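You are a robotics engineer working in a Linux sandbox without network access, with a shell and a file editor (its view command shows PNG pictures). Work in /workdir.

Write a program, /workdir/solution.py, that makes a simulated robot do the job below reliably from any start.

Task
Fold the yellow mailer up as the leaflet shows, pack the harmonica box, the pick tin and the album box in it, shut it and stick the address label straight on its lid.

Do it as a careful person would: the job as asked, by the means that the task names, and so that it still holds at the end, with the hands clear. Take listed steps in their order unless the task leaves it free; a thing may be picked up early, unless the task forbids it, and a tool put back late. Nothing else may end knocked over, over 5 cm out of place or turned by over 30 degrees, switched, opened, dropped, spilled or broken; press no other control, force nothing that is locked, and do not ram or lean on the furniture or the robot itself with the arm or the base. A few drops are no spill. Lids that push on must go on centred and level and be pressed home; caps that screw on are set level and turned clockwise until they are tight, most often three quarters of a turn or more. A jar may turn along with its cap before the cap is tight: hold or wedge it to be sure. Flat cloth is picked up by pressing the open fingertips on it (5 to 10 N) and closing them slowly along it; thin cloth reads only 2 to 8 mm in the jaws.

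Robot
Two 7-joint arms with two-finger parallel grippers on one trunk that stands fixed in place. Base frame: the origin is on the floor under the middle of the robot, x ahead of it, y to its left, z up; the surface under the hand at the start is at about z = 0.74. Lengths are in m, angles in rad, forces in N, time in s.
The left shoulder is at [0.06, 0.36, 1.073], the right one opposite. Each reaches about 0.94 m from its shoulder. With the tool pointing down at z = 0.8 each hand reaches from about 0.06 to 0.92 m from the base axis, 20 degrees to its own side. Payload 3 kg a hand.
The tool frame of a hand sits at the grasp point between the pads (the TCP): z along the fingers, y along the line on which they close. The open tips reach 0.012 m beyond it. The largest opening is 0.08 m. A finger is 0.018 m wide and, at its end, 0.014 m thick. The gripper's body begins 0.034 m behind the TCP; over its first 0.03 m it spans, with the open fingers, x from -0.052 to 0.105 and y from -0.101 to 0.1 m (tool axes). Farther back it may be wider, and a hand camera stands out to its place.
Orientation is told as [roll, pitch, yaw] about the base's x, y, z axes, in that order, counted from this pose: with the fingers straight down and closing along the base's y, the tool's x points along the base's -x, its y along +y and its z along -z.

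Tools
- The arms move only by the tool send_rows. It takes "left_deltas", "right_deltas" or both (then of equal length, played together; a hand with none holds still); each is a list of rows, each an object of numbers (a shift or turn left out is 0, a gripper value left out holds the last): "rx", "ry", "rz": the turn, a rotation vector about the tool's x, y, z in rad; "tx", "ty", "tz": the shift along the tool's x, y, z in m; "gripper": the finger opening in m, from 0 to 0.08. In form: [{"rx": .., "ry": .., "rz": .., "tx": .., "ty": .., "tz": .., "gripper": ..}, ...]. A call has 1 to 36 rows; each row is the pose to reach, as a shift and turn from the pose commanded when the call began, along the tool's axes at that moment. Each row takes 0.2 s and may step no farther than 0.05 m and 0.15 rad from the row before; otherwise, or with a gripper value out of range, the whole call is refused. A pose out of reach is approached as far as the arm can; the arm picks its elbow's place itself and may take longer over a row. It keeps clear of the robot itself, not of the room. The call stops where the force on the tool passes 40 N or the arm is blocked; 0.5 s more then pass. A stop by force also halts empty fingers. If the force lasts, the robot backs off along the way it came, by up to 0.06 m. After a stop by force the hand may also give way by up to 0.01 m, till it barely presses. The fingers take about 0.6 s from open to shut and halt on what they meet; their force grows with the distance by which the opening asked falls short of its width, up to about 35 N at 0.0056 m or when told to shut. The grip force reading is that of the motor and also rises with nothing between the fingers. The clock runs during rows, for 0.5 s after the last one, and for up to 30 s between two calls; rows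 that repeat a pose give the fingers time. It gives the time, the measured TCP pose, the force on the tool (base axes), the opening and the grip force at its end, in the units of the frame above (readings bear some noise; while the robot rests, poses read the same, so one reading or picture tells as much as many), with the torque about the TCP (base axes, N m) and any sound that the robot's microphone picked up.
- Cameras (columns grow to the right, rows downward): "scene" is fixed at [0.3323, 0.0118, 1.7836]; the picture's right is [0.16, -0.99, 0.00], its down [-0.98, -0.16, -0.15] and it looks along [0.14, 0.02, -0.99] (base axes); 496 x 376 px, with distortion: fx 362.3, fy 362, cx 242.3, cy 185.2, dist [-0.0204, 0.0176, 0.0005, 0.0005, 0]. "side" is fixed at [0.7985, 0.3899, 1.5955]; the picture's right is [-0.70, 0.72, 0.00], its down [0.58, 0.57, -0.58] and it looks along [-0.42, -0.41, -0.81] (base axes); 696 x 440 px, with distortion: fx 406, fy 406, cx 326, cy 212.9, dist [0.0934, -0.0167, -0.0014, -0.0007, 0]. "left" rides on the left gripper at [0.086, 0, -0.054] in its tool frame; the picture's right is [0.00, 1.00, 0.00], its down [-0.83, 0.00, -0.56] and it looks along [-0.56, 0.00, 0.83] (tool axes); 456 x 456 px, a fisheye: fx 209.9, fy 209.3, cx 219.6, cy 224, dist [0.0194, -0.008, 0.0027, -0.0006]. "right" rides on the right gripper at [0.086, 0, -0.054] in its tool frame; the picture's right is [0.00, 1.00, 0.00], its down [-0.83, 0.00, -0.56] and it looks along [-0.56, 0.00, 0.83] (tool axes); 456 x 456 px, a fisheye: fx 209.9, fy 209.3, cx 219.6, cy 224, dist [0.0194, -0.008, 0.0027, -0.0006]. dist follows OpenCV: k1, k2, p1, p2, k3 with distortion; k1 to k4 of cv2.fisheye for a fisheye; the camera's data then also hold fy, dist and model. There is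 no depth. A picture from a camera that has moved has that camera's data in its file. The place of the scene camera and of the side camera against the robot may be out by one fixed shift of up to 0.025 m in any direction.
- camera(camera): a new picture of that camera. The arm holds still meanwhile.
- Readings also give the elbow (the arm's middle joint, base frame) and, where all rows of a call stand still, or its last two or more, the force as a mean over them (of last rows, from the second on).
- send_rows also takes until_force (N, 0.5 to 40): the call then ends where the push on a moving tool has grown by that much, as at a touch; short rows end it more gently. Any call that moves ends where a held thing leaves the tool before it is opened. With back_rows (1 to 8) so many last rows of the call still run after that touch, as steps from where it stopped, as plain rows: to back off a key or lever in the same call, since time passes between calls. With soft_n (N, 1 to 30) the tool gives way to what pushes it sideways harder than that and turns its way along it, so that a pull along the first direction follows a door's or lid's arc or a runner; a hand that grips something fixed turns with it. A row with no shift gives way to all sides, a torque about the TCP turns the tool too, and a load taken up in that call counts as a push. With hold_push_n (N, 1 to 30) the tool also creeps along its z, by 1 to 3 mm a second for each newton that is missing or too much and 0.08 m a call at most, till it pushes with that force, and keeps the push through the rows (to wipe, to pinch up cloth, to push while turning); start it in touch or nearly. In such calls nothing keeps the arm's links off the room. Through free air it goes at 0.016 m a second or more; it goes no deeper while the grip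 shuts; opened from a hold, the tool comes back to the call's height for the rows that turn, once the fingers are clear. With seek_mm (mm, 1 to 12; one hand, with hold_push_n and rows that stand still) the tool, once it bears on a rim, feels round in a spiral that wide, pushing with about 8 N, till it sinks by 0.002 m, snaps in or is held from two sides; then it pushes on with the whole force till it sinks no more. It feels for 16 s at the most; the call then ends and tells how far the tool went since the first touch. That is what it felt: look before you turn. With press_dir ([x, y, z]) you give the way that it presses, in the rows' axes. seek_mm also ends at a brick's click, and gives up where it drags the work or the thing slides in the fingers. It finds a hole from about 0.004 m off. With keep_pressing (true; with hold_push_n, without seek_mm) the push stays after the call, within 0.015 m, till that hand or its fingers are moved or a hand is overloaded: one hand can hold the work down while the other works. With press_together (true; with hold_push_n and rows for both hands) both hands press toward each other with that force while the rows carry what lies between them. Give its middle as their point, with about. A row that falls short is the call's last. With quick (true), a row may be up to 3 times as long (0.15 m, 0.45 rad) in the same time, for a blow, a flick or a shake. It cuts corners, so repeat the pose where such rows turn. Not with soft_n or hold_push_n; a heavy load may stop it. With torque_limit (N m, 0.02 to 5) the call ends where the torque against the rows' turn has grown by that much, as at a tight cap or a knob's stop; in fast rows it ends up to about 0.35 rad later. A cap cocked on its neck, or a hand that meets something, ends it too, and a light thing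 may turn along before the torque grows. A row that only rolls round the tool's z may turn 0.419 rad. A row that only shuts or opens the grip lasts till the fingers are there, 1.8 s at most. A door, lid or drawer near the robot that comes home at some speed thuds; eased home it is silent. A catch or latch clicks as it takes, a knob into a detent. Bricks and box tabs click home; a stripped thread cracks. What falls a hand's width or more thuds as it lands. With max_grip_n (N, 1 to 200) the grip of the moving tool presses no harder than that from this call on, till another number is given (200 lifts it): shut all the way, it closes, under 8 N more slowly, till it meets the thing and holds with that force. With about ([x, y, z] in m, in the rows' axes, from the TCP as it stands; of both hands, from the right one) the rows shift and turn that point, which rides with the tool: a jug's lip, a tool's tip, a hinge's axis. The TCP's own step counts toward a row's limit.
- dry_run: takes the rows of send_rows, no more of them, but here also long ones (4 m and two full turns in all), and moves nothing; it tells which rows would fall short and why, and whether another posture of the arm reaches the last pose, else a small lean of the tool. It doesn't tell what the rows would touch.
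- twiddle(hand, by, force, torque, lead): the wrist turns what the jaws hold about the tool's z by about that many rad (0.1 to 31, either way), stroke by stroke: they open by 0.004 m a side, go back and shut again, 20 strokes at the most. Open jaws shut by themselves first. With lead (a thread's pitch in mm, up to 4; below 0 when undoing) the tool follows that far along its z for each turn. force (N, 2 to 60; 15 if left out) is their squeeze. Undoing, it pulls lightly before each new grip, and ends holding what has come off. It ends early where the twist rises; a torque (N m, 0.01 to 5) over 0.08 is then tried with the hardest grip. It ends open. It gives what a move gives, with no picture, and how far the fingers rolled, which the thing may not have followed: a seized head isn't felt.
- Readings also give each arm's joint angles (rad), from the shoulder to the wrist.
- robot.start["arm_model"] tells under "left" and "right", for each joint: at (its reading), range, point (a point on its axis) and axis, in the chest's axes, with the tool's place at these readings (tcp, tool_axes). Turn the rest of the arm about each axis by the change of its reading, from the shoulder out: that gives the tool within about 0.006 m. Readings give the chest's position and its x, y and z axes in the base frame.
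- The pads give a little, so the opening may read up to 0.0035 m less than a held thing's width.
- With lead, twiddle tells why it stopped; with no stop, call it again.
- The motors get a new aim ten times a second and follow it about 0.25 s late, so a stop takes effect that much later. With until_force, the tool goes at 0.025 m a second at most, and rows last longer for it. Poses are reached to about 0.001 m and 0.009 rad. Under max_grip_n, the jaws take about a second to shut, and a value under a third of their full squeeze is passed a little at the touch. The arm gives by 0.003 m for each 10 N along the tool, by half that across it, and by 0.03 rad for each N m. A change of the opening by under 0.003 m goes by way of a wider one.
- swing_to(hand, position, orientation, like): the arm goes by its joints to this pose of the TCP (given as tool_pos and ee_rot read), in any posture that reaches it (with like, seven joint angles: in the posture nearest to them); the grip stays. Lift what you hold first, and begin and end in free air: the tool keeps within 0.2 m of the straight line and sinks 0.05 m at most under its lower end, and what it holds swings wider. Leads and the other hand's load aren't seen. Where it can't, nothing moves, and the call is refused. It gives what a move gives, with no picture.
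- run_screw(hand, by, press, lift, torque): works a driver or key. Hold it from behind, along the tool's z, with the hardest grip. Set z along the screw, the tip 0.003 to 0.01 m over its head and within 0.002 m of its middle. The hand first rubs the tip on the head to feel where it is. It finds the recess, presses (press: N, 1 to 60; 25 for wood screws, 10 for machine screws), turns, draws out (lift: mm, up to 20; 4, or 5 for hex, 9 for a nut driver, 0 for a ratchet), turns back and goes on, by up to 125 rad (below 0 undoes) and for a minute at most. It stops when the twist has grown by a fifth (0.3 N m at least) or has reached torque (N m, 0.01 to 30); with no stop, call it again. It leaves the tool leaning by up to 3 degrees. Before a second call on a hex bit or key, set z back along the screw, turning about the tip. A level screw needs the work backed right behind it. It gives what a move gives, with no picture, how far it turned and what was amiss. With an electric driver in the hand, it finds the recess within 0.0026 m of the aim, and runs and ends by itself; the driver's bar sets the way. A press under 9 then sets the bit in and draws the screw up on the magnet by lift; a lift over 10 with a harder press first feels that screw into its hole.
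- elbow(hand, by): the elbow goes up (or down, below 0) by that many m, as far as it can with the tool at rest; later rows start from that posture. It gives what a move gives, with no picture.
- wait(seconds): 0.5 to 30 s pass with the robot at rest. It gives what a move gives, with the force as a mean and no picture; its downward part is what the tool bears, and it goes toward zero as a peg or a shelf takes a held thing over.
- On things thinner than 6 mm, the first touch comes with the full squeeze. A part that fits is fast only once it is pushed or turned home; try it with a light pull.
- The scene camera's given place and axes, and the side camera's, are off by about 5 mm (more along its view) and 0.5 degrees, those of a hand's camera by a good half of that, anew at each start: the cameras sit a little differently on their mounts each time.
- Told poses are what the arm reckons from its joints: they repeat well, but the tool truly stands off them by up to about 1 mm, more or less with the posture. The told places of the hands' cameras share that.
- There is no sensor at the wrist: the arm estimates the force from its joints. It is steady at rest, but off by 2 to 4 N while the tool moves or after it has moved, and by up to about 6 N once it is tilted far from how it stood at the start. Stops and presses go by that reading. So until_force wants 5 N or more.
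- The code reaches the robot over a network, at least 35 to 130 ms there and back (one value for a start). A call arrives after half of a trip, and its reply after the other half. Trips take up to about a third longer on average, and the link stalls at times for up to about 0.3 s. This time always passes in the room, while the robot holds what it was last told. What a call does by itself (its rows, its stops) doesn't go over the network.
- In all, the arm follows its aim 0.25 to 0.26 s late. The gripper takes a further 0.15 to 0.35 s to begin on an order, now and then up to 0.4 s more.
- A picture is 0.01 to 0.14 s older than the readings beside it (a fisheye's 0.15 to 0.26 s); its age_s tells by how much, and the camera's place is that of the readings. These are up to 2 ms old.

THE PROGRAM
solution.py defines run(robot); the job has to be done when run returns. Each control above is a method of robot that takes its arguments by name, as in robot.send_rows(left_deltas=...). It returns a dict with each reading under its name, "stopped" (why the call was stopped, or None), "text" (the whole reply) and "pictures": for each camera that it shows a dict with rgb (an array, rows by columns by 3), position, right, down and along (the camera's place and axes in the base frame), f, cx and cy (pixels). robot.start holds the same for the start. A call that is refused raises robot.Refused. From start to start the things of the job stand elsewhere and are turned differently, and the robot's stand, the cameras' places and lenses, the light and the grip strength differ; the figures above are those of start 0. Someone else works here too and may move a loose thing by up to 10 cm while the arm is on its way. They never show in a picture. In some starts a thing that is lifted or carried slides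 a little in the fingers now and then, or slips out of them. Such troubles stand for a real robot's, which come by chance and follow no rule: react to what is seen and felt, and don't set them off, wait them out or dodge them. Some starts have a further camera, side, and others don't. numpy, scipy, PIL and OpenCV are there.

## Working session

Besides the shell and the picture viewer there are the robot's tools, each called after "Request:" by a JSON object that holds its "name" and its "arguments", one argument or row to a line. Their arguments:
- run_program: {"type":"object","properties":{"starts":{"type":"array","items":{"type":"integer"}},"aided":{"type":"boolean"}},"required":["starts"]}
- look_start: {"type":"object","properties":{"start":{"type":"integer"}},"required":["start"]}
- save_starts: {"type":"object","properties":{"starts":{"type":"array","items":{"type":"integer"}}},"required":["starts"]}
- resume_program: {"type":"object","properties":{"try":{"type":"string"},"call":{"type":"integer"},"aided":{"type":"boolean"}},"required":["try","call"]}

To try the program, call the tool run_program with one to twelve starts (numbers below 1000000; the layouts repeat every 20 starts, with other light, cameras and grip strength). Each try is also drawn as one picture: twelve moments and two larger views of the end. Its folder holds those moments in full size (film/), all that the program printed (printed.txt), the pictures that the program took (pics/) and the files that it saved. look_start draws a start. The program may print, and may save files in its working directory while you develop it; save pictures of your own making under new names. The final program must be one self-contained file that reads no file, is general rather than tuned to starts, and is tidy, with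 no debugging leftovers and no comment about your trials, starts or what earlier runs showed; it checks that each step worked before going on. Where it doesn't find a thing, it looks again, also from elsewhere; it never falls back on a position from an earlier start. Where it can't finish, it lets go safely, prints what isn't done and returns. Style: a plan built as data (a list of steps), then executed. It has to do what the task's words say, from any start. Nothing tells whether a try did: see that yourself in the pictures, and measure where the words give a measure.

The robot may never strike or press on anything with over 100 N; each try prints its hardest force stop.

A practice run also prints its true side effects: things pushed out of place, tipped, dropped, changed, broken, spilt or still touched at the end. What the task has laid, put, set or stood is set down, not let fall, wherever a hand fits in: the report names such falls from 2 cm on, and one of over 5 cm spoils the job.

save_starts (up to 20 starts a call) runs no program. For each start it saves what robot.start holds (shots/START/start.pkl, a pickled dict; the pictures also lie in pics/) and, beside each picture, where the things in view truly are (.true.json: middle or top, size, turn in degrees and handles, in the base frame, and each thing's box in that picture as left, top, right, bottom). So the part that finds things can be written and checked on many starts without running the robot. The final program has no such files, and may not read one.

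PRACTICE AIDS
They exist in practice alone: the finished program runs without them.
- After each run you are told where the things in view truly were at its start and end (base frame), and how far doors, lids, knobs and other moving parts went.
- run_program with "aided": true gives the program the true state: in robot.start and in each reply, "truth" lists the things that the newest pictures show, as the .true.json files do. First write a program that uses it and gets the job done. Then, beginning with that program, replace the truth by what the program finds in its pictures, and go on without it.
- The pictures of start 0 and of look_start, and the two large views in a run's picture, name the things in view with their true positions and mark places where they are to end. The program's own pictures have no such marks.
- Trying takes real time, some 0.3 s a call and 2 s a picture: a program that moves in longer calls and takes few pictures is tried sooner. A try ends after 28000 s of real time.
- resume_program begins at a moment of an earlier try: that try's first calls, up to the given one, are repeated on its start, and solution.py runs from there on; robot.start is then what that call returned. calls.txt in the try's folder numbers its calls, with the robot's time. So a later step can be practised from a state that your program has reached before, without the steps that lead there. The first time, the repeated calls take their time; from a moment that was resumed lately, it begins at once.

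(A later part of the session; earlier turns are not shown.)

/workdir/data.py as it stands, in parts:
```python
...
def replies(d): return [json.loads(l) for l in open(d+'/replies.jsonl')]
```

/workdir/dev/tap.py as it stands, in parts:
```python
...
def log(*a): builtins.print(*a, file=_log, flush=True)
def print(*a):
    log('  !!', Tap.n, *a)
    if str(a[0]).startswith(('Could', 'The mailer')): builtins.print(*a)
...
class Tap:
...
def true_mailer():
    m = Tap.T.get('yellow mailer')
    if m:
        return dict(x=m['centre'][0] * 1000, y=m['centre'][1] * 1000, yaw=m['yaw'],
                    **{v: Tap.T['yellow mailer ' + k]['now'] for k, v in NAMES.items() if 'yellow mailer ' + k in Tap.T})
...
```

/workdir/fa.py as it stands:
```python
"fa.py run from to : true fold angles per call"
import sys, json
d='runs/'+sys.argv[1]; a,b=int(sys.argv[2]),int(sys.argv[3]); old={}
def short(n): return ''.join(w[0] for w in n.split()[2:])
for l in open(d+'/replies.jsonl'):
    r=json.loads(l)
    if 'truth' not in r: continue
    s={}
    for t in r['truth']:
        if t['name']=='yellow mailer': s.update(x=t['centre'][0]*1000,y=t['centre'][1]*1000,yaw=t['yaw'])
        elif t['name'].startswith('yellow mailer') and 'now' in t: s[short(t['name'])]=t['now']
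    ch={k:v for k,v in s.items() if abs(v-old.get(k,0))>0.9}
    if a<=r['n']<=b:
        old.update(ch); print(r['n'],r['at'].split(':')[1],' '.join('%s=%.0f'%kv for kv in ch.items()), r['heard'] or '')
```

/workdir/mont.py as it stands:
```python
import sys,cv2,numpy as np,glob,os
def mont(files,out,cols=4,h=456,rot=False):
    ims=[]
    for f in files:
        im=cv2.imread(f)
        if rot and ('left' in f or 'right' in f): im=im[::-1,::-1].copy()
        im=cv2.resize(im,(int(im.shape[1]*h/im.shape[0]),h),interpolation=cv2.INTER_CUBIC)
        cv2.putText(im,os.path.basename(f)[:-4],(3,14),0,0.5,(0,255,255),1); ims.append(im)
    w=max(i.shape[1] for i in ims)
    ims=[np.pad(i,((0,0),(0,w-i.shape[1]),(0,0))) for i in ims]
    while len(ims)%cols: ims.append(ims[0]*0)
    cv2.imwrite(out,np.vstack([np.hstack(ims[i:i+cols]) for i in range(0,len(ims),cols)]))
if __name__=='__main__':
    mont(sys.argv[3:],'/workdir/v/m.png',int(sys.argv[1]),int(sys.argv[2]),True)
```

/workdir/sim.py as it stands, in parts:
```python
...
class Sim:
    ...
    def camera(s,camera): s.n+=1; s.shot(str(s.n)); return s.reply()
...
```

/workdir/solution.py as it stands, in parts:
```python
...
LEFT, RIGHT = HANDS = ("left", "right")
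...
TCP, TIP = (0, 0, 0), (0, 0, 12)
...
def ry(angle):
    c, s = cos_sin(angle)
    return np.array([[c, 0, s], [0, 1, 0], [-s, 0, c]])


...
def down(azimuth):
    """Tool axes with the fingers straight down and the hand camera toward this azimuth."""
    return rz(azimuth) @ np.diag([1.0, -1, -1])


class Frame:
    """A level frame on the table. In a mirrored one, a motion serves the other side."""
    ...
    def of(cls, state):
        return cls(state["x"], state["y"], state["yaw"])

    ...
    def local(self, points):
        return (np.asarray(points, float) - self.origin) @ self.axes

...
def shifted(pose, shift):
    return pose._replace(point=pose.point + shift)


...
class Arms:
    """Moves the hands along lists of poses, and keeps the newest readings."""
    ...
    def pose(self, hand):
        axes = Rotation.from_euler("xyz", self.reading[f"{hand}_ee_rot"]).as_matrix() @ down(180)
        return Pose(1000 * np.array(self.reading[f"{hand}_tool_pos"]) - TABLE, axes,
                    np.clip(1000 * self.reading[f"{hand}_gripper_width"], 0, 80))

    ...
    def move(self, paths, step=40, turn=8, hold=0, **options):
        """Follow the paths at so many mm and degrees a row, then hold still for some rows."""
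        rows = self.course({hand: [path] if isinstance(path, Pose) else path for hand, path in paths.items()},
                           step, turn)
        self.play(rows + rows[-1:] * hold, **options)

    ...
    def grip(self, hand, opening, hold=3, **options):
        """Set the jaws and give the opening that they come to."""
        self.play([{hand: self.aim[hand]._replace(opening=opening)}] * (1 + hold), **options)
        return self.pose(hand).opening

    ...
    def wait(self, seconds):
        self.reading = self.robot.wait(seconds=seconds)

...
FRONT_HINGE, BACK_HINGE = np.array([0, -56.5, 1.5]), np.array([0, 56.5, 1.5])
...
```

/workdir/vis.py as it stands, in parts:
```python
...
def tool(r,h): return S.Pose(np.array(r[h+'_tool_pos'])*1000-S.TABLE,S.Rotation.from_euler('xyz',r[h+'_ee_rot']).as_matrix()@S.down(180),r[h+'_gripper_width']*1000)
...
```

View /workdir/v/m.png

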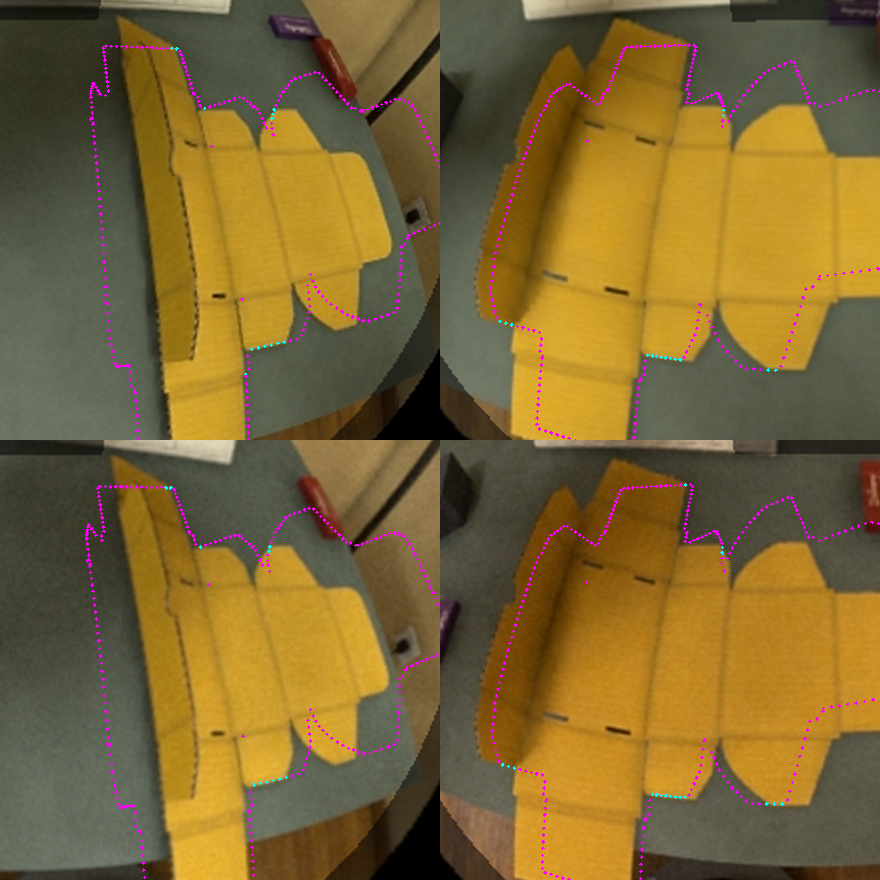

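```bash
cd /workdir; python3 fa.py 033_start200 117 136; echo; python3 fa.py 033_start204 100 125 | head -30; echo; python3 fa.py 033_start210 147 166; python3 rd.py 033_start210 147 166; cat rd.py | head -20; python3 - <<'E'
import json
for l in open('/workdir/runs/033_start200/replies.jsonl'):
    r=json.loads(l)
    if r['n']==134: print([t for t in r['truth'] if t['name']=='yellow mailer'])
E
```

```text
117 805 x=462 y=-27 yaw=179 fw=73 
118 983  
119 984  
120 985 y=-28 fw=76 
121 986 x=461 
122 987 y=-67 bw=71 fw=6 low=1 
123 988  
124 989 x=462 y=-38 bw=35 fw=40 row=1 
125 990  
126 991 y=-28 fw=122 row=0 bw=32 low=0 
127 992  
128 993 fw=75 bw=30 
129 994 y=-23 fw=62 
130 648 y=-32 
131 821  
132 821  
133 822  
134 805  
135 805  
136 983  

100 821 x=430 y=-84 yaw=-179 
101 821  
102 822  
103 805  
104 805  
105 953  
106 954  
107 955  
108 957 x=431 y=-85 yaw=-180 
109 959 fw=4 bw=2 
110 960 y=-87 yaw=-179 fw=1 bw=0 
111 1575  
112 1575  
113 648  
114 821  
115 821  
116 822  
117 805  
118 805  
119 953  
120 954  
121 955  
122 957 y=-88 yaw=-180 
123 959 fw=5 bw=2 
124 960  
125 961 x=432 y=-90 fw=13 bw=4 

147 805 x=531 y=-155 yaw=-180 rfe=-23 fw=91 bw=77 lfe=-23 
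148 809  
149 809  
150 1055  
151 1056  
152 1057  
153 1058  
154 1074 x=479 y=-200 yaw=-90 fw=89 bw=76 
155 1075 x=478 y=-201 fw=91 
156 1062 x=492 y=-200 fw=96 bw=74 
157 1063 x=360 fw=81 bw=68 
158 648 x=296 y=-186 yaw=-94 fw=75 
159 821  
160 821 rbe=1 
161 821  
162 822  
163 805  
164 805  
165 821  
166 821  
148 stand_aside:809 t347 l[481.9 -1.2 320.2] g0.0 F[ 2 -2 0] r[ 380.2 -359.2 320.5] g0.0 F[2 1 0]  
149 stand_aside:809 t349 r[ 160.1 -630.1 320.4] g0.0 F[1 1 0]  
150 take_front_middle:1055 t356 l[562.3 -19.2 105. ] g44.0 F[2 0 3]  
151 take_front_middle:1056 t358 l[ 562.3 -100.4 45.8] g44.0 F[ 0 -3 2]  
152 take_front_middle:1057 t359 l[561.9 -99.5 45.4] g20.0 F[ 1 -1 2]  
153 take_front_middle:1058 t361 l[561.9 -99.5 45.5] g2.4 F[ 0 -3 2]  
154 bring_mailer:1074 t365 l[ 423.7 -169.9 48.8] g2.4 F[ 2 -2 1]  
155 bring_mailer:1075 t366 l[ 423.4 -170.2 45.6] g2.4 F[ 0 -1 2]  
156 leave_front_middle:1062 t368 l[ 423.5 -170.1 45.6] g40.5 F[2 0 1]  
157 leave_front_middle:1063 t370 l[ 324. -170. 105.7] g40.5 F[ 0 -2 0]  
158 rise:648 t372 l[ 323.8 -169.8 320.4] g40.5 F[ 0 -1 1]  
159 watch:821 t374 l[460.2 -19.5 319.7] g40.5 F[ 1 -2 2]  
160 watch:821 t376 l[460.2 -19.9 319.7] g40.5 F[ 1 -2 1] r[ 380.2 -359.7 320.2] g0.0 F[ 2 1 -1]  
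161 watch:821 t378 r[ 459.3 -379.9 320.4] g0.0 F[1 0 0]  
162 watch:822 t380 l[460.1 -20.2 319.8] g0.0 F[ 1 -1 1]  
165 watch:821 t383 r[ 569.1 -500.4 320.3] g0.0 F[ 0 0 -1]  
166 watch:821 t385 l[ 570.5 -140. 319.5] g0.0 F[ 0 -2 1]  
"rd.py run from to [x y yaw] : fingertip readings"
import sys; from vis import *
d='runs/'+sys.argv[1]; F=S.Frame(*map(float,sys.argv[4:7])) if len(sys.argv)>4 else S.WORLD
np.set_printoptions(precision=1); old={}
for r in data.replies(d):
    if int(sys.argv[2])<=r['n']<=int(sys.argv[3]) and 'left_tool_pos' in r:
        o=''
        for h in S.HANDS:
            t=tool(r,h); s='%s%s g%.1f F%s '%(h[0],F.local(t.point+12*t.axes[:,2]),t.opening,np.round(np.array(r[h+'_ft_force'])@F.axes).astype(int))
            if h not in old or np.abs(old[h]-np.r_[t.point,t.opening]).max()>.3: o+=s
            old[h]=np.r_[t.point,t.opening]
        print(r['n'],r['at'],'t%.0f'%r['time_s'],' '.join(o.split()),'STOP' if r['stopped'] else '',r['heard'] or '')
[{'name': 'yellow mailer', 'centre': [0.462, -0.032, 0.771], 'size': [0.176, 0.113, 0.003], 'yaw': 179.0, 'tilt': 31, 'foot_top_z': [0.741, 0.802]}]
```

```bash
cd /workdir; ls runs/033_start210 runs/033_start210/film; python3 fa.py 033_start206 221 233; python3 fa.py 033_start209 311 352;  python3 rd.py 033_start209 331 352 484 -68 -90
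```

```text
runs/033_start210:
calls.txt
film
film.png
log.txt
looks.jsonl
pics
printed.txt
replies.jsonl
solution.py
state_101_crease_the_back_wall.pkl
state_119_raise_the_back_wall.pkl
state_133_square_the_front_wall.pkl
state_147_fold_in_the_left_ears.pkl
state_30_raise_the_front_wall.pkl

runs/033_start210/film:
00_0s.png
01_21s.png
02_45s.png
03_69s.png
04_95s.png
05_120s.png
06_142s.png
07_176s.png
08_229s.png
09_294s.png
10_366s.png
11_432s.png
221 805 x=452 y=-53 yaw=-179 rfe=-28 fw=92 bw=77 lfe=-28 
222 809  
223 809  
224 1055  
225 1056  
226 1057  
227 1058 y=-52 fw=91 
228 1074 x=492 y=-130 yaw=-90 fw=90 bw=75 
229 1075 x=491 y=-131 fw=91 
230 1062 x=506 y=-130 fw=94 
231 1063 x=372 y=-131 fw=82 bw=68 
232 648 x=305 y=-125 yaw=-91 fw=76 
233 821  
311 805 x=483 y=-69 yaw=-90 llw=96 rlw=97 lwt=87 rwt=90 row=90 low=90 liw=92 riw=90 
312 1055 fw=91 lfe=90 rfe=90 lbe=90 
313 1056 bw=88 
314 1057  
315 1058 yaw=-89 
316 1114  
317 1115  
318 1116 x=482 l=-3 
319 1117 x=483 tf=2 l=-5 
320 1223 x=482 yaw=-90 tf=94 l=-89 
321 1224  
322 1225 yaw=-89 tf=52 l=-48 
323 1226 x=483 yaw=-90 
324 1062  
325 1063 bw=87 
326 648 rbe=90 
327 821  
328 821  
329 822  
330 805  
331 805  
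332 809  
333 809  
334 814  
335 1310  
336 1311  
337 805  
338 1319 x=481 tf=61 l=-53 
339 1320 x=453 y=-70 l=-60 
340 1321 tf=60 
341 1323 x=452 tf=53 l=-54 
342 1379 x=369 y=-58 yaw=-123 l=-44 
343 1381 x=326 y=0 yaw=-99 rlw=99 l=-42 
344 1384 x=253 y=18 tf=58 rlw=100 l=-60 
345 1385  
346 1386 x=251 tf=53 rlw=97 l=-52 
347 648  
348 821  
349 821  
350 821  
351 822  
352 805  
332 stand_aside:809 t827 l[-427.8 -103.4 319.7] g0.0 F[1 0 2] r[181.1 -21.2 320.3] g0.0 F[ 0 -1 -2]  
333 stand_aside:809 t829 l[-697.8 -323.8 319.7] g0.0 F[1 0 2]  
334 stand_alone:814 t830 l[-698.2 -323.4 319.8] g0.0 F[ 1 -1 1] r[126.5 47.8 320. ] g0.0 F[ 2 -1 0]  
335 pick_up:1310 t833 r[ 47. 272.2 85.3] g74.8 F[1 1 0]  
336 pick_up:1311 t834 r[ 47.4 271.9 84.9] g74.8 F[0 0 0]  
338 pick_up:1319 t836 r[ 49.1 270.8 30.3] g57.7 F[0 0 0]  
339 pick_up:1320 t838 r[ 49.6 271.1 10.3] g57.7 F[1 0 1]  
340 pick_up:1321 t839 r[ 49.6 271.1 10.4] g42.9 F[-1 -1 -1]  
341 pick_up:1323 t840 r[ 49. 270.9 44.7] g42.9 F[ 0 0 -2]  
342 pack:1379 t844 r[215.7 -14.8 45.3] g42.9 F[ 0 0 -1]  
343 pack:1381 t847 r[ 26. -0.8 104.8] g42.9 F[ 1 0 -1]  
344 pack:1384 t850 r[26.4 -1.1 29.4] g42.9 F[0 0 0]  
345 pack:1385 t851 r[26.5 -1.2 29.5] g49.9 F[ 1 0 -1]  
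346 pack:1386 t853 r[ 26.5 -0.9 120.4] g49.9 F[ 1 -1 -2]  
347 rise:648 t855 r[ 26.3 -1.2 320.9] g49.9 F[ 1 0 -1]  
348 watch:821 t856 l[-697.1 -323.1 319.9] g0.0 F[ 1 -1 1] r[180.9 -22.3 320. ] g49.9 F[-1 0 0]  
349 watch:821 t858 l[-427.4 -103.7 319.5] g0.0 F[0 0 1] r[181.3 -22.4 320.1] g49.9 F[ 0 -1 -1]  
350 watch:821 t860 l[-178.4 -21.8 319.7] g0.0 F[1 0 0]  
351 watch:822 t861 l[-178. -21.7 319.6] g0.0 F[1 0 1] r[180.9 -22.3 320.1] g0.0 F[ 1 0 -1]  
```

```bash
cd /workdir; cat > /tmp/w/t2.py <<'E'
import sys,glob,json,numpy as np
for d in sorted(glob.glob('/workdir/runs/0[2-3]*')):
    try: R=[json.loads(l) for l in open(d+'/replies.jsonl')]
    except: continue
    last=None; out=[]
    for r in R:
        if 'left_tool_pos' not in r or 'truth' not in r: continue
        m=[t for t in r['truth'] if t['name']=='yellow mailer']
        if not m: continue
        p=np.array(m[0]['centre'])*1000
        if last:
            for h in('left','right'):
                a,b=last[0][h+'_gripper_width']*1000,r[h+'_gripper_width']*1000
                if 1<a<6 and b>25: 
                    dd=np.linalg.norm(p-last[1]); out.append('%s%d:%.0f%s'%(h[0],r['n'],dd,'!'+r['at'][:8] if dd>3.5 else ''))
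        last=r,p
    if out: print(d[14:],len(out),' '.join(o for o in out if '!' in o))
E
python3 /tmp/w/t2.py | paste -sd'|' | fold -w 220; diff <(sed -n '/^def slide_blank/,/^def fold_ears/p' runs/032_start*0/solution.py | head -200) <(sed -n '/^def slide_blank/,/^def fold_ears/p' runs/033_start210/solution.py) | head -60; ls -d runs/032* runs/031*
```

```text
13c13
<     def finger(frame, hand, gap=1.0, height=1.1):
---
>     def finger(frame, hand, gap=1.0, height=1.4):
23c23
<     arms.move({hand: finger(frames[0], hand, 9, -1.5) for hand in HANDS}, 1)
---
>     arms.move({hand: finger(frames[0], hand, 9, -1.5) for hand in HANDS}, 0.5)
28c28
<     arms.move({hand: [finger(frame, hand) for frame in frames] for hand in HANDS}, 11)
---
>     arms.move({hand: [finger(frame, hand) for frame in frames] for hand in HANDS}, 9)
51c51
<     arms.move({RIGHT: holder(-3), LEFT: picker(-134, -1.5)}, 1.5)
---
>     arms.move({RIGHT: holder(-1.8), LEFT: picker(-134, -1.5)}, 1)
176,200d175
< def slide_blank(job, goal):
<     """Slide and turn the flat blank with a shut fingertip in each of two opposite notches."""
<     arms, route, levels = job.arms, blank_route(job.box, goal), dict.fromkeys(HANDS, 0)
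< 
<     def stretch(notch):
<         """As much of the route as keeps the left hand's notch on the left and within its reach."""
<         return list(takewhile(lambda frame: (frame.axes @ notch)[1] > 56 and reach(LEFT, frame.world(notch)) < 775, route))
< 
<     def merit(notch, azimuths):
<         bodies = ground(HAND, [Frame(*job.box.world(SIDE[hand] * notch)[:2], azimuths[hand]) for hand in HANDS], 12)
<         return min(len(stretch(notch)), 7), -(bodies & job.obstacles).sum(), len(stretch(notch))
< 
<     def finger(frame, hand, gap=1.0, height=1.1):
<         axes = down(azimuths[hand] - frame.yaw)
<         spot = (137, 58) + np.abs(axes[:2, :2]) @ (8.5, 13.5) + gap
<         return frame((*(SIDE[hand] * np.sign(notch[:2]) * spot), levels[hand] + height), axes)
< 
<     notch, azimuths = max(((np.array([x, y, 0]), {LEFT: azimuth, RIGHT: 180}) for azimuth in (180, 220, 140)
<                            for x in (148, -148) for y in (71, -71)), key=lambda choice: merit(*choice))
<     frames = stretch(notch)
<     need(frames, "the blank is out of reach")
<     arms.travel({hand: finger(frames[0], hand, 9, 8) for hand in HANDS})
<     arms.move({hand: finger(frames[0], hand, 9, -1.5) for hand in HANDS}, 1)
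<     levels.update({hand: arms.lag(hand)[2] - 1.5 for hand in HANDS})
<     need(max(levels.values()) < 2, "a fingertip stands on the blank")
runs/031_start0
runs/031_start19
runs/031_start3
runs/032_start100
runs/032_start101
runs/032_start102
runs/032_start104
runs/032_start105
runs/032_start107
runs/032_start109
runs/032_start110
runs/032_start114
runs/032_start119Traceback (most recent call last):
  File "/tmp/w/t2.py", line 15, in <module>
    dd=np.linalg.norm(p-last[1]); out.append('%s%d:%.0f%s'%(h[0],r['n'],dd,'!'+r['at'][:8] if dd>3.5 else ''))
                                                                 ~^^^^^
KeyError: 'n'
```

View /workdir/runs/033_start210/film/10_366s.png

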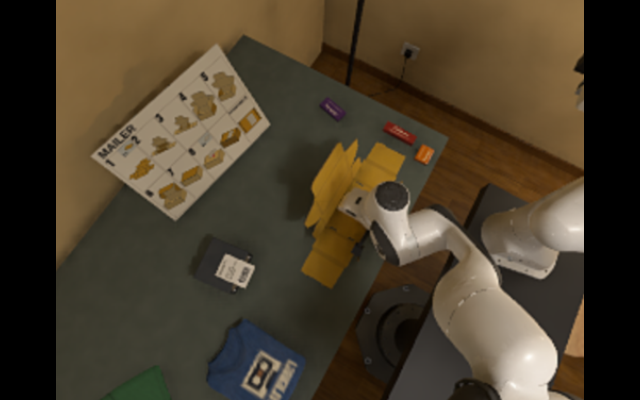

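```bash
cd /workdir; sed -i "s/r\['n'\]/r.get('n',0)/; s/r\['at'\]/r.get('at','')/" /tmp/w/t2.py; python3 /tmp/w/t2.py | paste -sd'|' | fold -w 220
```

```text
021_start0 6 |024_start0 2 |025_start0 3 |026_start0 1 |031_start0 1 l167:18!break_ba|031_start3 4 |032_start100 6 l136:5!break_ba l178:12!leave_fr|032_start101 5 |032_start102 12 l156:12!leave_fr l327:6!leave_fr|032_sta
rt105 5 l169:8!leave_fr|032_start107 5 |032_start110 5 |032_start114 8 |032_start119 5 |033_start200 1 l129:5!break_ba|033_start204 14 l353:18!leave_fr l369:19!leave_fr l452:19!leave_fr l470:18!leave_fr|033_start206 2 l2
30:15!leave_fr|033_start208 2 l142:6!break_ba|033_start209 10 |033_start210 2 l156:14!leave_fr|033_start211 12 l157:14!leave_fr l407:5!leave_fr|033_start212 13 l166:5!break_ba l209:16!leave_fr l457:19!leave_fr l475:12!le
ave_fr|033_start213 12 l184:13!leave_fr l429:19!leave_fr l447:7!leave_fr|033_start218 12 
```

```bash
cd /workdir; cat > /tmp/w/t3.py <<'E'
import sys,glob,json,numpy as np
sys.path.insert(0,'/workdir'); from vis import *
for d in sorted(glob.glob('/workdir/runs/03[1-3]*')):
    try: R=[json.loads(l) for l in open(d+'/replies.jsonl')]
    except: continue
    last=None; out=[]
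    R=[r for r in R if 'left_tool_pos' in r and any(t['name']=='yellow mailer' for t in r.get('truth',[]))]
    M=[[t for t in r['truth'] if t['name']=='yellow mailer'][0] for r in R]; P=[np.array(m['centre'])*1000 for m in M]
    for i in range(1,len(R)-2):
        r=R[i]; h='left'; a,b=tool(R[i-1],h),tool(r,h)
        if 1<a.opening<6 and b.opening>25 and r['at'][:5] in('leave','break'):
            out.append('%s%d z%.1f w%.1f d%+.0f>%.0f'%(r['at'][0],r['n'],a.point[2],a.opening,(P[i]-P[i-1])@a.axes[:,1],np.linalg.norm(P[i+1]-P[i])))
    if out: print(d[-3:],' | '.join(out))
E
python3 /tmp/w/t3.py
```

```text
rt0 b167 z59.6 w2.6 d-18>0
rt3 b104 z55.0 w2.8 d+0>0
100 b136 z55.6 w2.6 d+5>0 | l178 z57.5 w2.4 d+12>0 | l309 z57.6 w2.6 d-1>0
101 b121 z56.4 w2.4 d+1>0 | l163 z57.4 w2.7 d+1>0
102 b114 z55.7 w2.8 d-0>0 | l156 z58.0 w2.6 d-12>1 | l327 z57.7 w2.6 d+6>0 | l402 z57.5 w2.8 d+0>0 | l419 z57.3 w2.8 d+0>0
105 b127 z56.2 w2.9 d+1>0 | l169 z57.6 w2.7 d+8>0
107 b107 z56.3 w2.5 d+0>0 | l149 z57.7 w2.5 d-0>0
110 b151 z55.6 w2.8 d+1>0 | l193 z57.1 w2.8 d+1>0
114 b122 z55.9 w2.8 d+0>0 | l164 z57.1 w2.8 d-0>0 | l290 z57.7 w2.8 d-1>0 | l328 z57.8 w2.8 d-0>0 | l367 z57.7 w2.8 d-0>0
119 b142 z55.6 w2.7 d+0>0 | l184 z57.6 w2.7 d+0>0
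200 b129 z55.9 w2.6 d+5>30
204 b146 z55.6 w2.6 d+1>0 | l189 z58.1 w2.7 d+1>0 | l353 z57.7 w2.5 d+18>2 | l369 z57.5 w2.4 d+19>1 | l452 z57.7 w2.4 d+19>2 | l470 z57.7 w2.6 d+18>1 | l486 z57.6 w2.7 d-1>0
206 b187 z55.0 w2.5 d+0>0 | l230 z57.6 w2.4 d+15>138
208 b142 z55.6 w2.7 d+6>31 | l182 z57.7 w2.8 d+0>88
209 b114 z55.3 w2.6 d+0>0 | l157 z57.8 w2.6 d-0>0 | l324 z57.6 w2.6 d+0>0
210 b113 z55.5 w2.6 d+1>0 | l156 z57.6 w2.4 d+14>136
211 b114 z56.1 w2.9 d+0>0 | l157 z57.9 w2.6 d+14>0 | l322 z57.2 w2.9 d+0>0 | l407 z58.2 w2.6 d+5>0 | l425 z57.8 w2.9 d+0>0
212 b166 z55.5 w2.5 d+5>1 | l209 z57.9 w2.5 d+16>0 | l375 z57.7 w2.5 d-1>0 | l457 z58.3 w2.3 d+19>0 | l475 z57.5 w2.3 d+12>0 | l491 z57.7 w2.7 d+0>0
213 b141 z55.5 w2.7 d+1>0 | l184 z58.1 w2.5 d+13>0 | l347 z57.5 w2.5 d+0>0 | l429 z58.0 w2.5 d+19>1 | l447 z57.5 w2.5 d+7>0
218 b151 z55.2 w2.7 d+0>0 | l194 z57.9 w2.6 d-0>0 | l358 z57.8 w2.7 d+0>0 | l440 z57.9 w2.7 d-0>0 | l458 z57.2 w2.7 d+0>0
```

```bash
cd /workdir
cat > /tmp/w/probe.py <<'E'

def run(robot):
    robot = Tap(robot); arms = Arms(robot)
    def box(): return Frame.of(true_mailer())
    def pinch(b, z=56, tilt=0, lift=0): return b(FRONT_HINGE + (-30, 0, z + lift), ry(-tilt) @ down(180), TCP)
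    try:
        b = box(); arms.grip(LEFT, 40); log('first', b.local(box().origin)); robot.camera(camera='left')
        arms.wait(3); b = box(); arms.grip(LEFT, 60); log('later', b.local(box().origin)); robot.camera(camera='left')
        arms.move({LEFT: shifted(arms.aim[LEFT], (0, 0, 37))}, 10)
        C = dict(base=(56, 0, 0), shallow=(66, 0, 0), tilt=(56, 10, 0), soft=(56, 0, 0.6), deep=(50, 0, 0))
        res = {k: [] for k in C}; home = box()
        for rep in range(10):
            for k, (z, tilt, shut) in C.items():
                b = box()
                arms.move({LEFT: [pinch(b, z, tilt, 37)._replace(opening=30), pinch(b, z, tilt), pinch(b, z, tilt)._replace(opening=20)]}, 20)
                arms.grip(LEFT, shut)
                arms.move({LEFT: [pinch(b, z, tilt, 3), pinch(home, z, tilt, 3), pinch(home, z, tilt)]}, 4)
                w = arms.pose(LEFT).opening; b = box(); arms.grip(LEFT, 30); d = b.local(box().origin)[1]
                b = box(); arms.move({LEFT: shifted(arms.aim[LEFT], (0, 0, 37))}, 20)
                res[k].append('%.1f:%+.0f' % (w, d))
    except Exception: log(traceback.format_exc())
    for k in res: log(k, *res[k])
E
cat p/[0-9]_*.py dev/tap.py /tmp/w/probe.py > solution.py; sed -n '448,454p' runs/033_start204/calls.txt | cut -c1-120
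```

```text
448 1049.5 s send_rows
449 1051.2 s send_rows
450 1055.2 s send_rows
451 1056.2 s send_rows
452 1058.0 s send_rows
453 1060.1 s send_rows
454 1062.1 s send_rows
```

Request:
{"name": "resume_program", "arguments": {
  "try": "033_start204",
  "call": 451,
  "aided": true
}}

```text
start 204: the program ran to its end; ended at 1464 s after 257 calls; force stops 1, the hardest at 40 N; side effects: none; picture: runs/034_start204/film.png
truly, at the start (base frame, m): yellow mailer middle [0.411, -0.016, 0.742], turned -78.0 degrees; harmonica box middle [0.45, -0.306, 0.75], turned -100.0 degrees; yellow mailer inside top [0.415, -0.015, 0.743], turned -78.0 degrees; pick tin middle [0.27, -0.259, 0.748], turned -56.0 degrees; album box middle [0.363, -0.315, 0.748], turned 69.0 degrees; address label middle [0.587, 0.274, 0.815], turned -105.0 degrees; yellow mailer back wall middle [0.502, 0.004, 0.742], turned to -0.0 degrees (shut 90.0, open 0.0); yellow mailer left back ear middle [0.477, 0.111, 0.742], turned to -0.0 degrees (shut 90.0, open 0.0); yellow mailer lid middle [0.59, 0.023, 0.742], turned to -0.0 degrees (shut 90.0, open 0.0); yellow mailer left outer wall middle [0.385, 0.106, 0.742], turned to 0.0 degrees (shut 90.0, open 0.0); yellow mailer left lid wing middle [0.568, 0.124, 0.742], turned to -0.0 degrees (shut 90.0, open 0.0); yellow mailer left wall top middle [0.377, 0.144, 0.742], turned to -0.0 degrees (shut 90.0, open 0.0); yellow mailer right back ear middle [0.523, -0.104, 0.742], turned to -0.0 degrees (shut 90.0, open 0.0); yellow mailer left inner wall middle [0.369, 0.181, 0.742], turned to -0.0 degrees (shut 90.0, open 0.0); yellow mailer right lid wing middle [0.611, -0.078, 0.742], turned to -0.0 degrees (shut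 90.0, open 0.0); yellow mailer front wall middle [0.322, -0.035, 0.742], turned to -0.0 degrees (shut 90.0, open 0.0)
truly, at the end (base frame, m): yellow mailer middle [0.459, -0.106, 0.741], turned -180.0 degrees; harmonica box middle [0.458, -0.12, 0.769], turned -178.0 degrees; yellow mailer inside top [0.459, -0.11, 0.743], turned -180.0 degrees; pick tin middle [0.434, -0.116, 0.751], turned -90.0 degrees; album box middle [0.484, -0.112, 0.751], turned -90.0 degrees; address label middle [0.587, 0.274, 0.815], turned -105.0 degrees; yellow mailer front wall middle [0.459, -0.05, 0.777], turned to 90.0 degrees (shut 90.0, open 0.0); yellow mailer left front ear middle [0.544, -0.075, 0.776], turned to 89.5 degrees (shut 90.0, open 0.0); yellow mailer left wall top middle [0.544, -0.106, 0.813], turned to 84.9 degrees (shut 90.0, open 0.0); yellow mailer left inner wall middle [0.54, -0.106, 0.778], turned to 94.5 degrees (shut 90.0, open 0.0); yellow mailer left outer wall middle [0.547, -0.106, 0.777], turned to 89.6 degrees (shut 90.0, open 0.0); yellow mailer left back ear middle [0.544, -0.139, 0.777], turned to 89.5 degrees (shut 90.0, open 0.0); yellow mailer right front ear middle [0.374, -0.075, 0.776], turned to 89.5 degrees (shut 90.0, open 0.0); yellow mailer right wall top middle [0.373, -0.106, 0.813], turned to 88.3 degrees (shut 90.0, open 0.0); yellow mailer back wall middle [0.459, -0.165, 0.777], turned to 87.0 degrees (shut 90.0, open 0.0); yellow mailer right inner wall middle [0.377, -0.106, 0.778], turned to 91.1 degrees (shut 90.0, open 0.0)
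truly, parts that move: yellow mailer back wall turns from 90 (shut) to 0 (open) degrees: -0 at the start, -0 to 140.8 on the way, 87 at the end; yellow mailer left back ear turns from 90 (shut) to 0 (open) degrees: -0 at the start, -9.4 to 143.9 on the way, 89.5 at the end; yellow mailer lid turns from 90 (shut) to 0 (open) degrees: -0 at the start, -87.1 to 4.3 on the way, -47.2 at the end; yellow mailer left outer wall turns from 90 (shut) to 0 (open) degrees: 0 at the start, 0 to 90.4 on the way, 89.6 at the end; yellow mailer left lid wing turns from 90 (shut) to 0 (open) degrees: -0 at the start, -0 to 164.9 on the way, 96.4 at the end; yellow mailer left wall top turns from 90 (shut) to 0 (open) degrees: -0 at the start, -0 to 88.3 on the way, 84.9 at the end; yellow mailer right back ear turns from 90 (shut) to 0 (open) degrees: -0 at the start, -9.4 to 144 on the way, 89.5 at the end; yellow mailer left inner wall turns from 90 (shut) to 0 (open) degrees: -0 at the start, -0 to 122 on the way, 94.5 at the end
```

```bash
cd /workdir; cut -c1-220 runs/034_start204/log.txt; ls runs/034_start204/pics | tail -4; python3 mont.py 2 600 $(ls runs/034_start204/pics/*left.png | tail -2)
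```

```text
first [ 0. 19.  0.]
later [0. 0. 0.]
base 2.6:+13 2.6:+0 2.7:+0 2.7:+0 2.5:+13 2.7:+0 2.6:-7 2.7:+0 2.7:+0 2.5:-5
shallow 2.7:+0 2.5:+0 2.5:+0 2.5:+0 2.7:-1 2.7:+0 2.5:+0 2.5:+0 2.7:+0 2.6:-1
tilt 2.7:-1 2.7:+0 2.7:+0 2.7:+0 2.7:+0 2.7:+0 2.7:+0 2.7:+0 2.7:+0 2.7:+0
soft 2.7:+0 2.7:-1 2.7:+0 2.7:+1 2.7:+0 2.7:+0 2.7:+0 2.7:+0 2.6:+0 2.5:-14
deep 2.6:+0 2.6:+0 2.6:+0 2.6:+0 2.6:+0 2.6:+0 2.6:+0 2.6:+0 2.6:+0 2.6:-1
513_left.json
513_left.png
516_left.json
516_left.png
```

View /workdir/v/m.png

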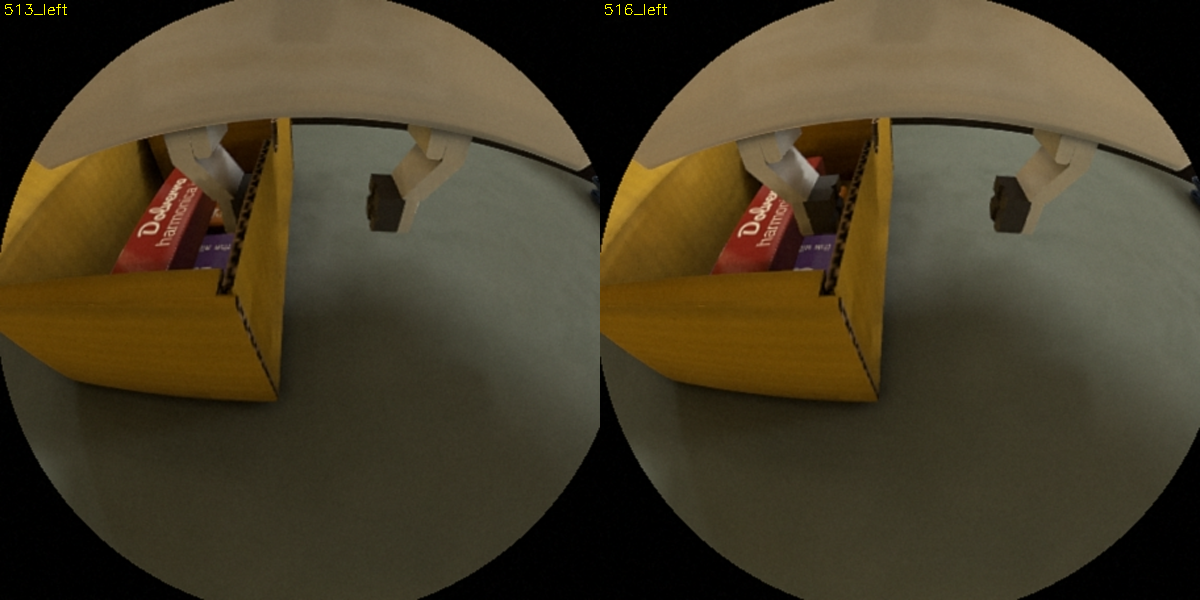

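```bash
cd /workdir; sed -n '959,962p' runs/033_start206/solution.py | cut -c1-150; python3 rd.py 033_start206 105 110 451 -52 180;python3 rd.py 033_start206 121 126 451 -52 180;  python3 fa.py 033_start206 121 127; python3 rd.py 033_start206 162 168 452 -54 180; for s in 203 217; do echo "--- $s"; cut -c1-150 runs/033_start$s/log.txt | grep -v "^  !! .*stopped" | head -20; done; grep -h "stopped" runs/033*/log.txt | grep -v '!!' | awk '{print $2,$9,$10}' | sort | uniq -c
```

```text
    arms.move({LEFT: [picker(edge + 3, level), picker(edge + 4, level + 9.5, 9)]}, 2)
    arms.move({LEFT: lifter(edge + 4, level + 1.6)}, 2, 2.9)
    arms.move({LEFT: [under(10, 9, 8, 9, 3), under(16, 11, 18, 9, 2), under(25, 14, 25, 9, 0)]}, 3)
    arms.move({LEFT: [under(40, 18, 25, 5, -1), under(60, 20, 25, 0, -1)]
105 raise_front_wall:953 t213 l[ 0.6 -143.9 26.9] g40.2 F[1 0 0] r[ 0.9 40.7 33.9] g70.0 F[1 0 0]  
106 raise_front_wall:954 t215 l[ 0.8 -143.6 4.9] g40.2 F[1 0 0] r[ 0.8 41.5 11. ] g70.0 F[2 0 0]  
107 raise_front_wall:955 t217 l[ 0.3 -143.7 0.7] g40.1 F[ 2 -1 4] r[ 0.5 41.2 6.4] g69.9 F[ 4 0 14]  
108 raise_front_wall:957 t219 l[ 0.3 -137.1 1.1] g40.1 F[ 0 -8 1] r[ 0.3 41.5 6.4] g69.9 F[ 5 1 14]  
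109 raise_front_wall:959 t221 l[ -0.1 -135.8 5.9] g40.3 F[-2 -7 -2] r[ 0.1 42.2 6.4] g69.9 F[ 4 4 14]  
110 raise_front_wall:960 t222 l[ 0.5 -134. 6.2] g40.2 F[0 0 0] r[ 0.3 42.6 6.5] g70.0 F[2 0 0] STOP 
121 raise_front_wall:955 t245 l[ -0.2 -142.6 0.6] g39.9 F[1 0 5] r[ 0. 43.4 6.3] g70.1 F[ 4 1 13]  
122 raise_front_wall:957 t248 l[ -0. -135.4 0.8] g39.9 F[ 0 -7 1]  
123 raise_front_wall:959 t249 l[ -0.6 -134.3 5.9] g40.1 F[-2 -7 -1] r[-0.2 44. 6.5] g70.1 F[ 3 4 14]  
124 raise_front_wall:960 t250 l[ 1.7 -133.5 5.8] g40.0 F[ 1 -7 -2]  
125 raise_front_wall:961 t252 l[ -0.1 -128.4 18.4] g40.1 F[ 3 -13 -1] r[-1.3 47.6 6.2] g70.3 F[ 1 10 14]  
126 raise_front_wall:962 t254 l[ 0.2 -98.2 42.6] g40.0 F[ 0 1 -2] STOP 
121 955 x=452 y=-54 yaw=-180 
122 957  
123 959 y=-55 fw=4 bw=2 
124 960 fw=1 bw=0 
125 961 x=453 y=-59 fw=12 
126 962 y=-76 yaw=-178 fw=13 
127 1575 x=454 
162 raise_front_wall:955 t331 l[ 0.5 -144.6 0.6] g40.0 F[ 2 -1 6] r[ 0.4 40.8 6.5] g70.4 F[ 4 1 14]  
163 raise_front_wall:957 t334 l[ 0.8 -136.5 1. ] g40.0 F[ 1 -5 0]  
164 raise_front_wall:959 t335 l[ -0.2 -132.8 6.6] g40.2 F[-2 -2 -2] r[ 0.2 41.2 6.5] g70.4 F[ 3 2 13]  
165 raise_front_wall:960 t336 l[ 2.9 -134.1 6.3] g39.9 F[-1 -6 0] r[ 0. 41.6 6.4] g70.4 F[ 3 3 14]  
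166 raise_front_wall:961 t338 l[ -0.5 -124.4 19.2] g40.0 F[ 1 -1 -4]  
167 raise_front_wall:962 t343 l[ 0.5 -29. 41.1] g40.0 F[ 1 -4 0]  
168 raise_front_wall:964 t348 l[ 0.5 -28.6 41.1] g40.0 F[ 0 -4 0]  
--- 203
== 1 find the things t=1
  look 30 x=516 y=-26 yaw=-126 | sup 0.94 
  stations {'walls': (476, 0, 180), 'sides': (480, -52, -90), 'lid': (468, -40, 180)} label [693, 310, -102]
== 30 make room t=51
  look 74  | sup 0.98 
== 74 make room t=139
  look 94  | sup 0.97 
== 94 make room t=175
  look 114  | sup 0.98 
== 114 make room t=211
  look 134  | sup 0.97 
== 134 make room t=248
  look 154  | sup 0.97 
== 154 make room t=285
  look 174  | sup 0.97 
  !! 174 Could not raise the front wall: 6 tries to make room failed
  !! 174 Not done: raise the front wall; crease the back wall; raise the back wall; square the front wall; fold in the left ears; fold in the right ea
end 174 cpu 12
--- 217
== 1 find the things t=1
  look 30 x=448 y=53 yaw=-112 | sup 0.97 
  stations {'walls': (432, -68, 180), 'sides': (480, -160, -90), 'lid': (448, -80, 180)} label [602, 265, -59]
== 30 make room t=51
  look 92  | sup 0.97 
== 92 bring the mailer to where its walls can  t=172
    93 slide_blank:926 F 1 2 stopped in row 14 (left hand): the force on the tool passed its limit at 54 N (the readings are from after the  
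  look 101  | sup 0.97 
== 101 bring the mailer to where its walls can  t=186
    102 slide_blank:926 F 1 0 stopped in row 14 (left hand): the force on the tool passed its limit at 40 N (the readings are from after the  
  look 110  | sup 0.97 
== 110 bring the mailer to where its walls can  t=200
    112 slide_blank:927 F 3 1 stopped in row 15 (left hand): the force on the tool passed its limit at 41 N (the readings are from after the  
  look 120  | sup 0.97 
== 120 bring the mailer to where its walls can  t=216
    121 slide_blank:926 F 3 0 stopped in row 14 (left hand): the force on the tool passed its limit at 40 N (the readings are from after the  
  look 129  | sup 0.97 
== 129 bring the mailer to where its walls can  t=230
    131 slide_blank:927 F 11 1 stopped in row 17 (left hand): the force on the tool passed its limit at 43 N (the readings are from after the  
  look 139  | sup 0.97 
      1 clear_the_way:1356 5 (left
      1 close:1159 18 (right
      3 raise_front_wall:960 3 (right
      2 raise_front_wall:962 3 (right
      1 raise_front_wall:962 9 (right
      1 set_down:665 2 (left
      4 slide_blank:926 14 (left
      1 slide_blank:927 15 (left
      1 slide_blank:927 17 (left
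      2 slide_blank:927 18 (left
      3 slide_blank:927 19 (left
```

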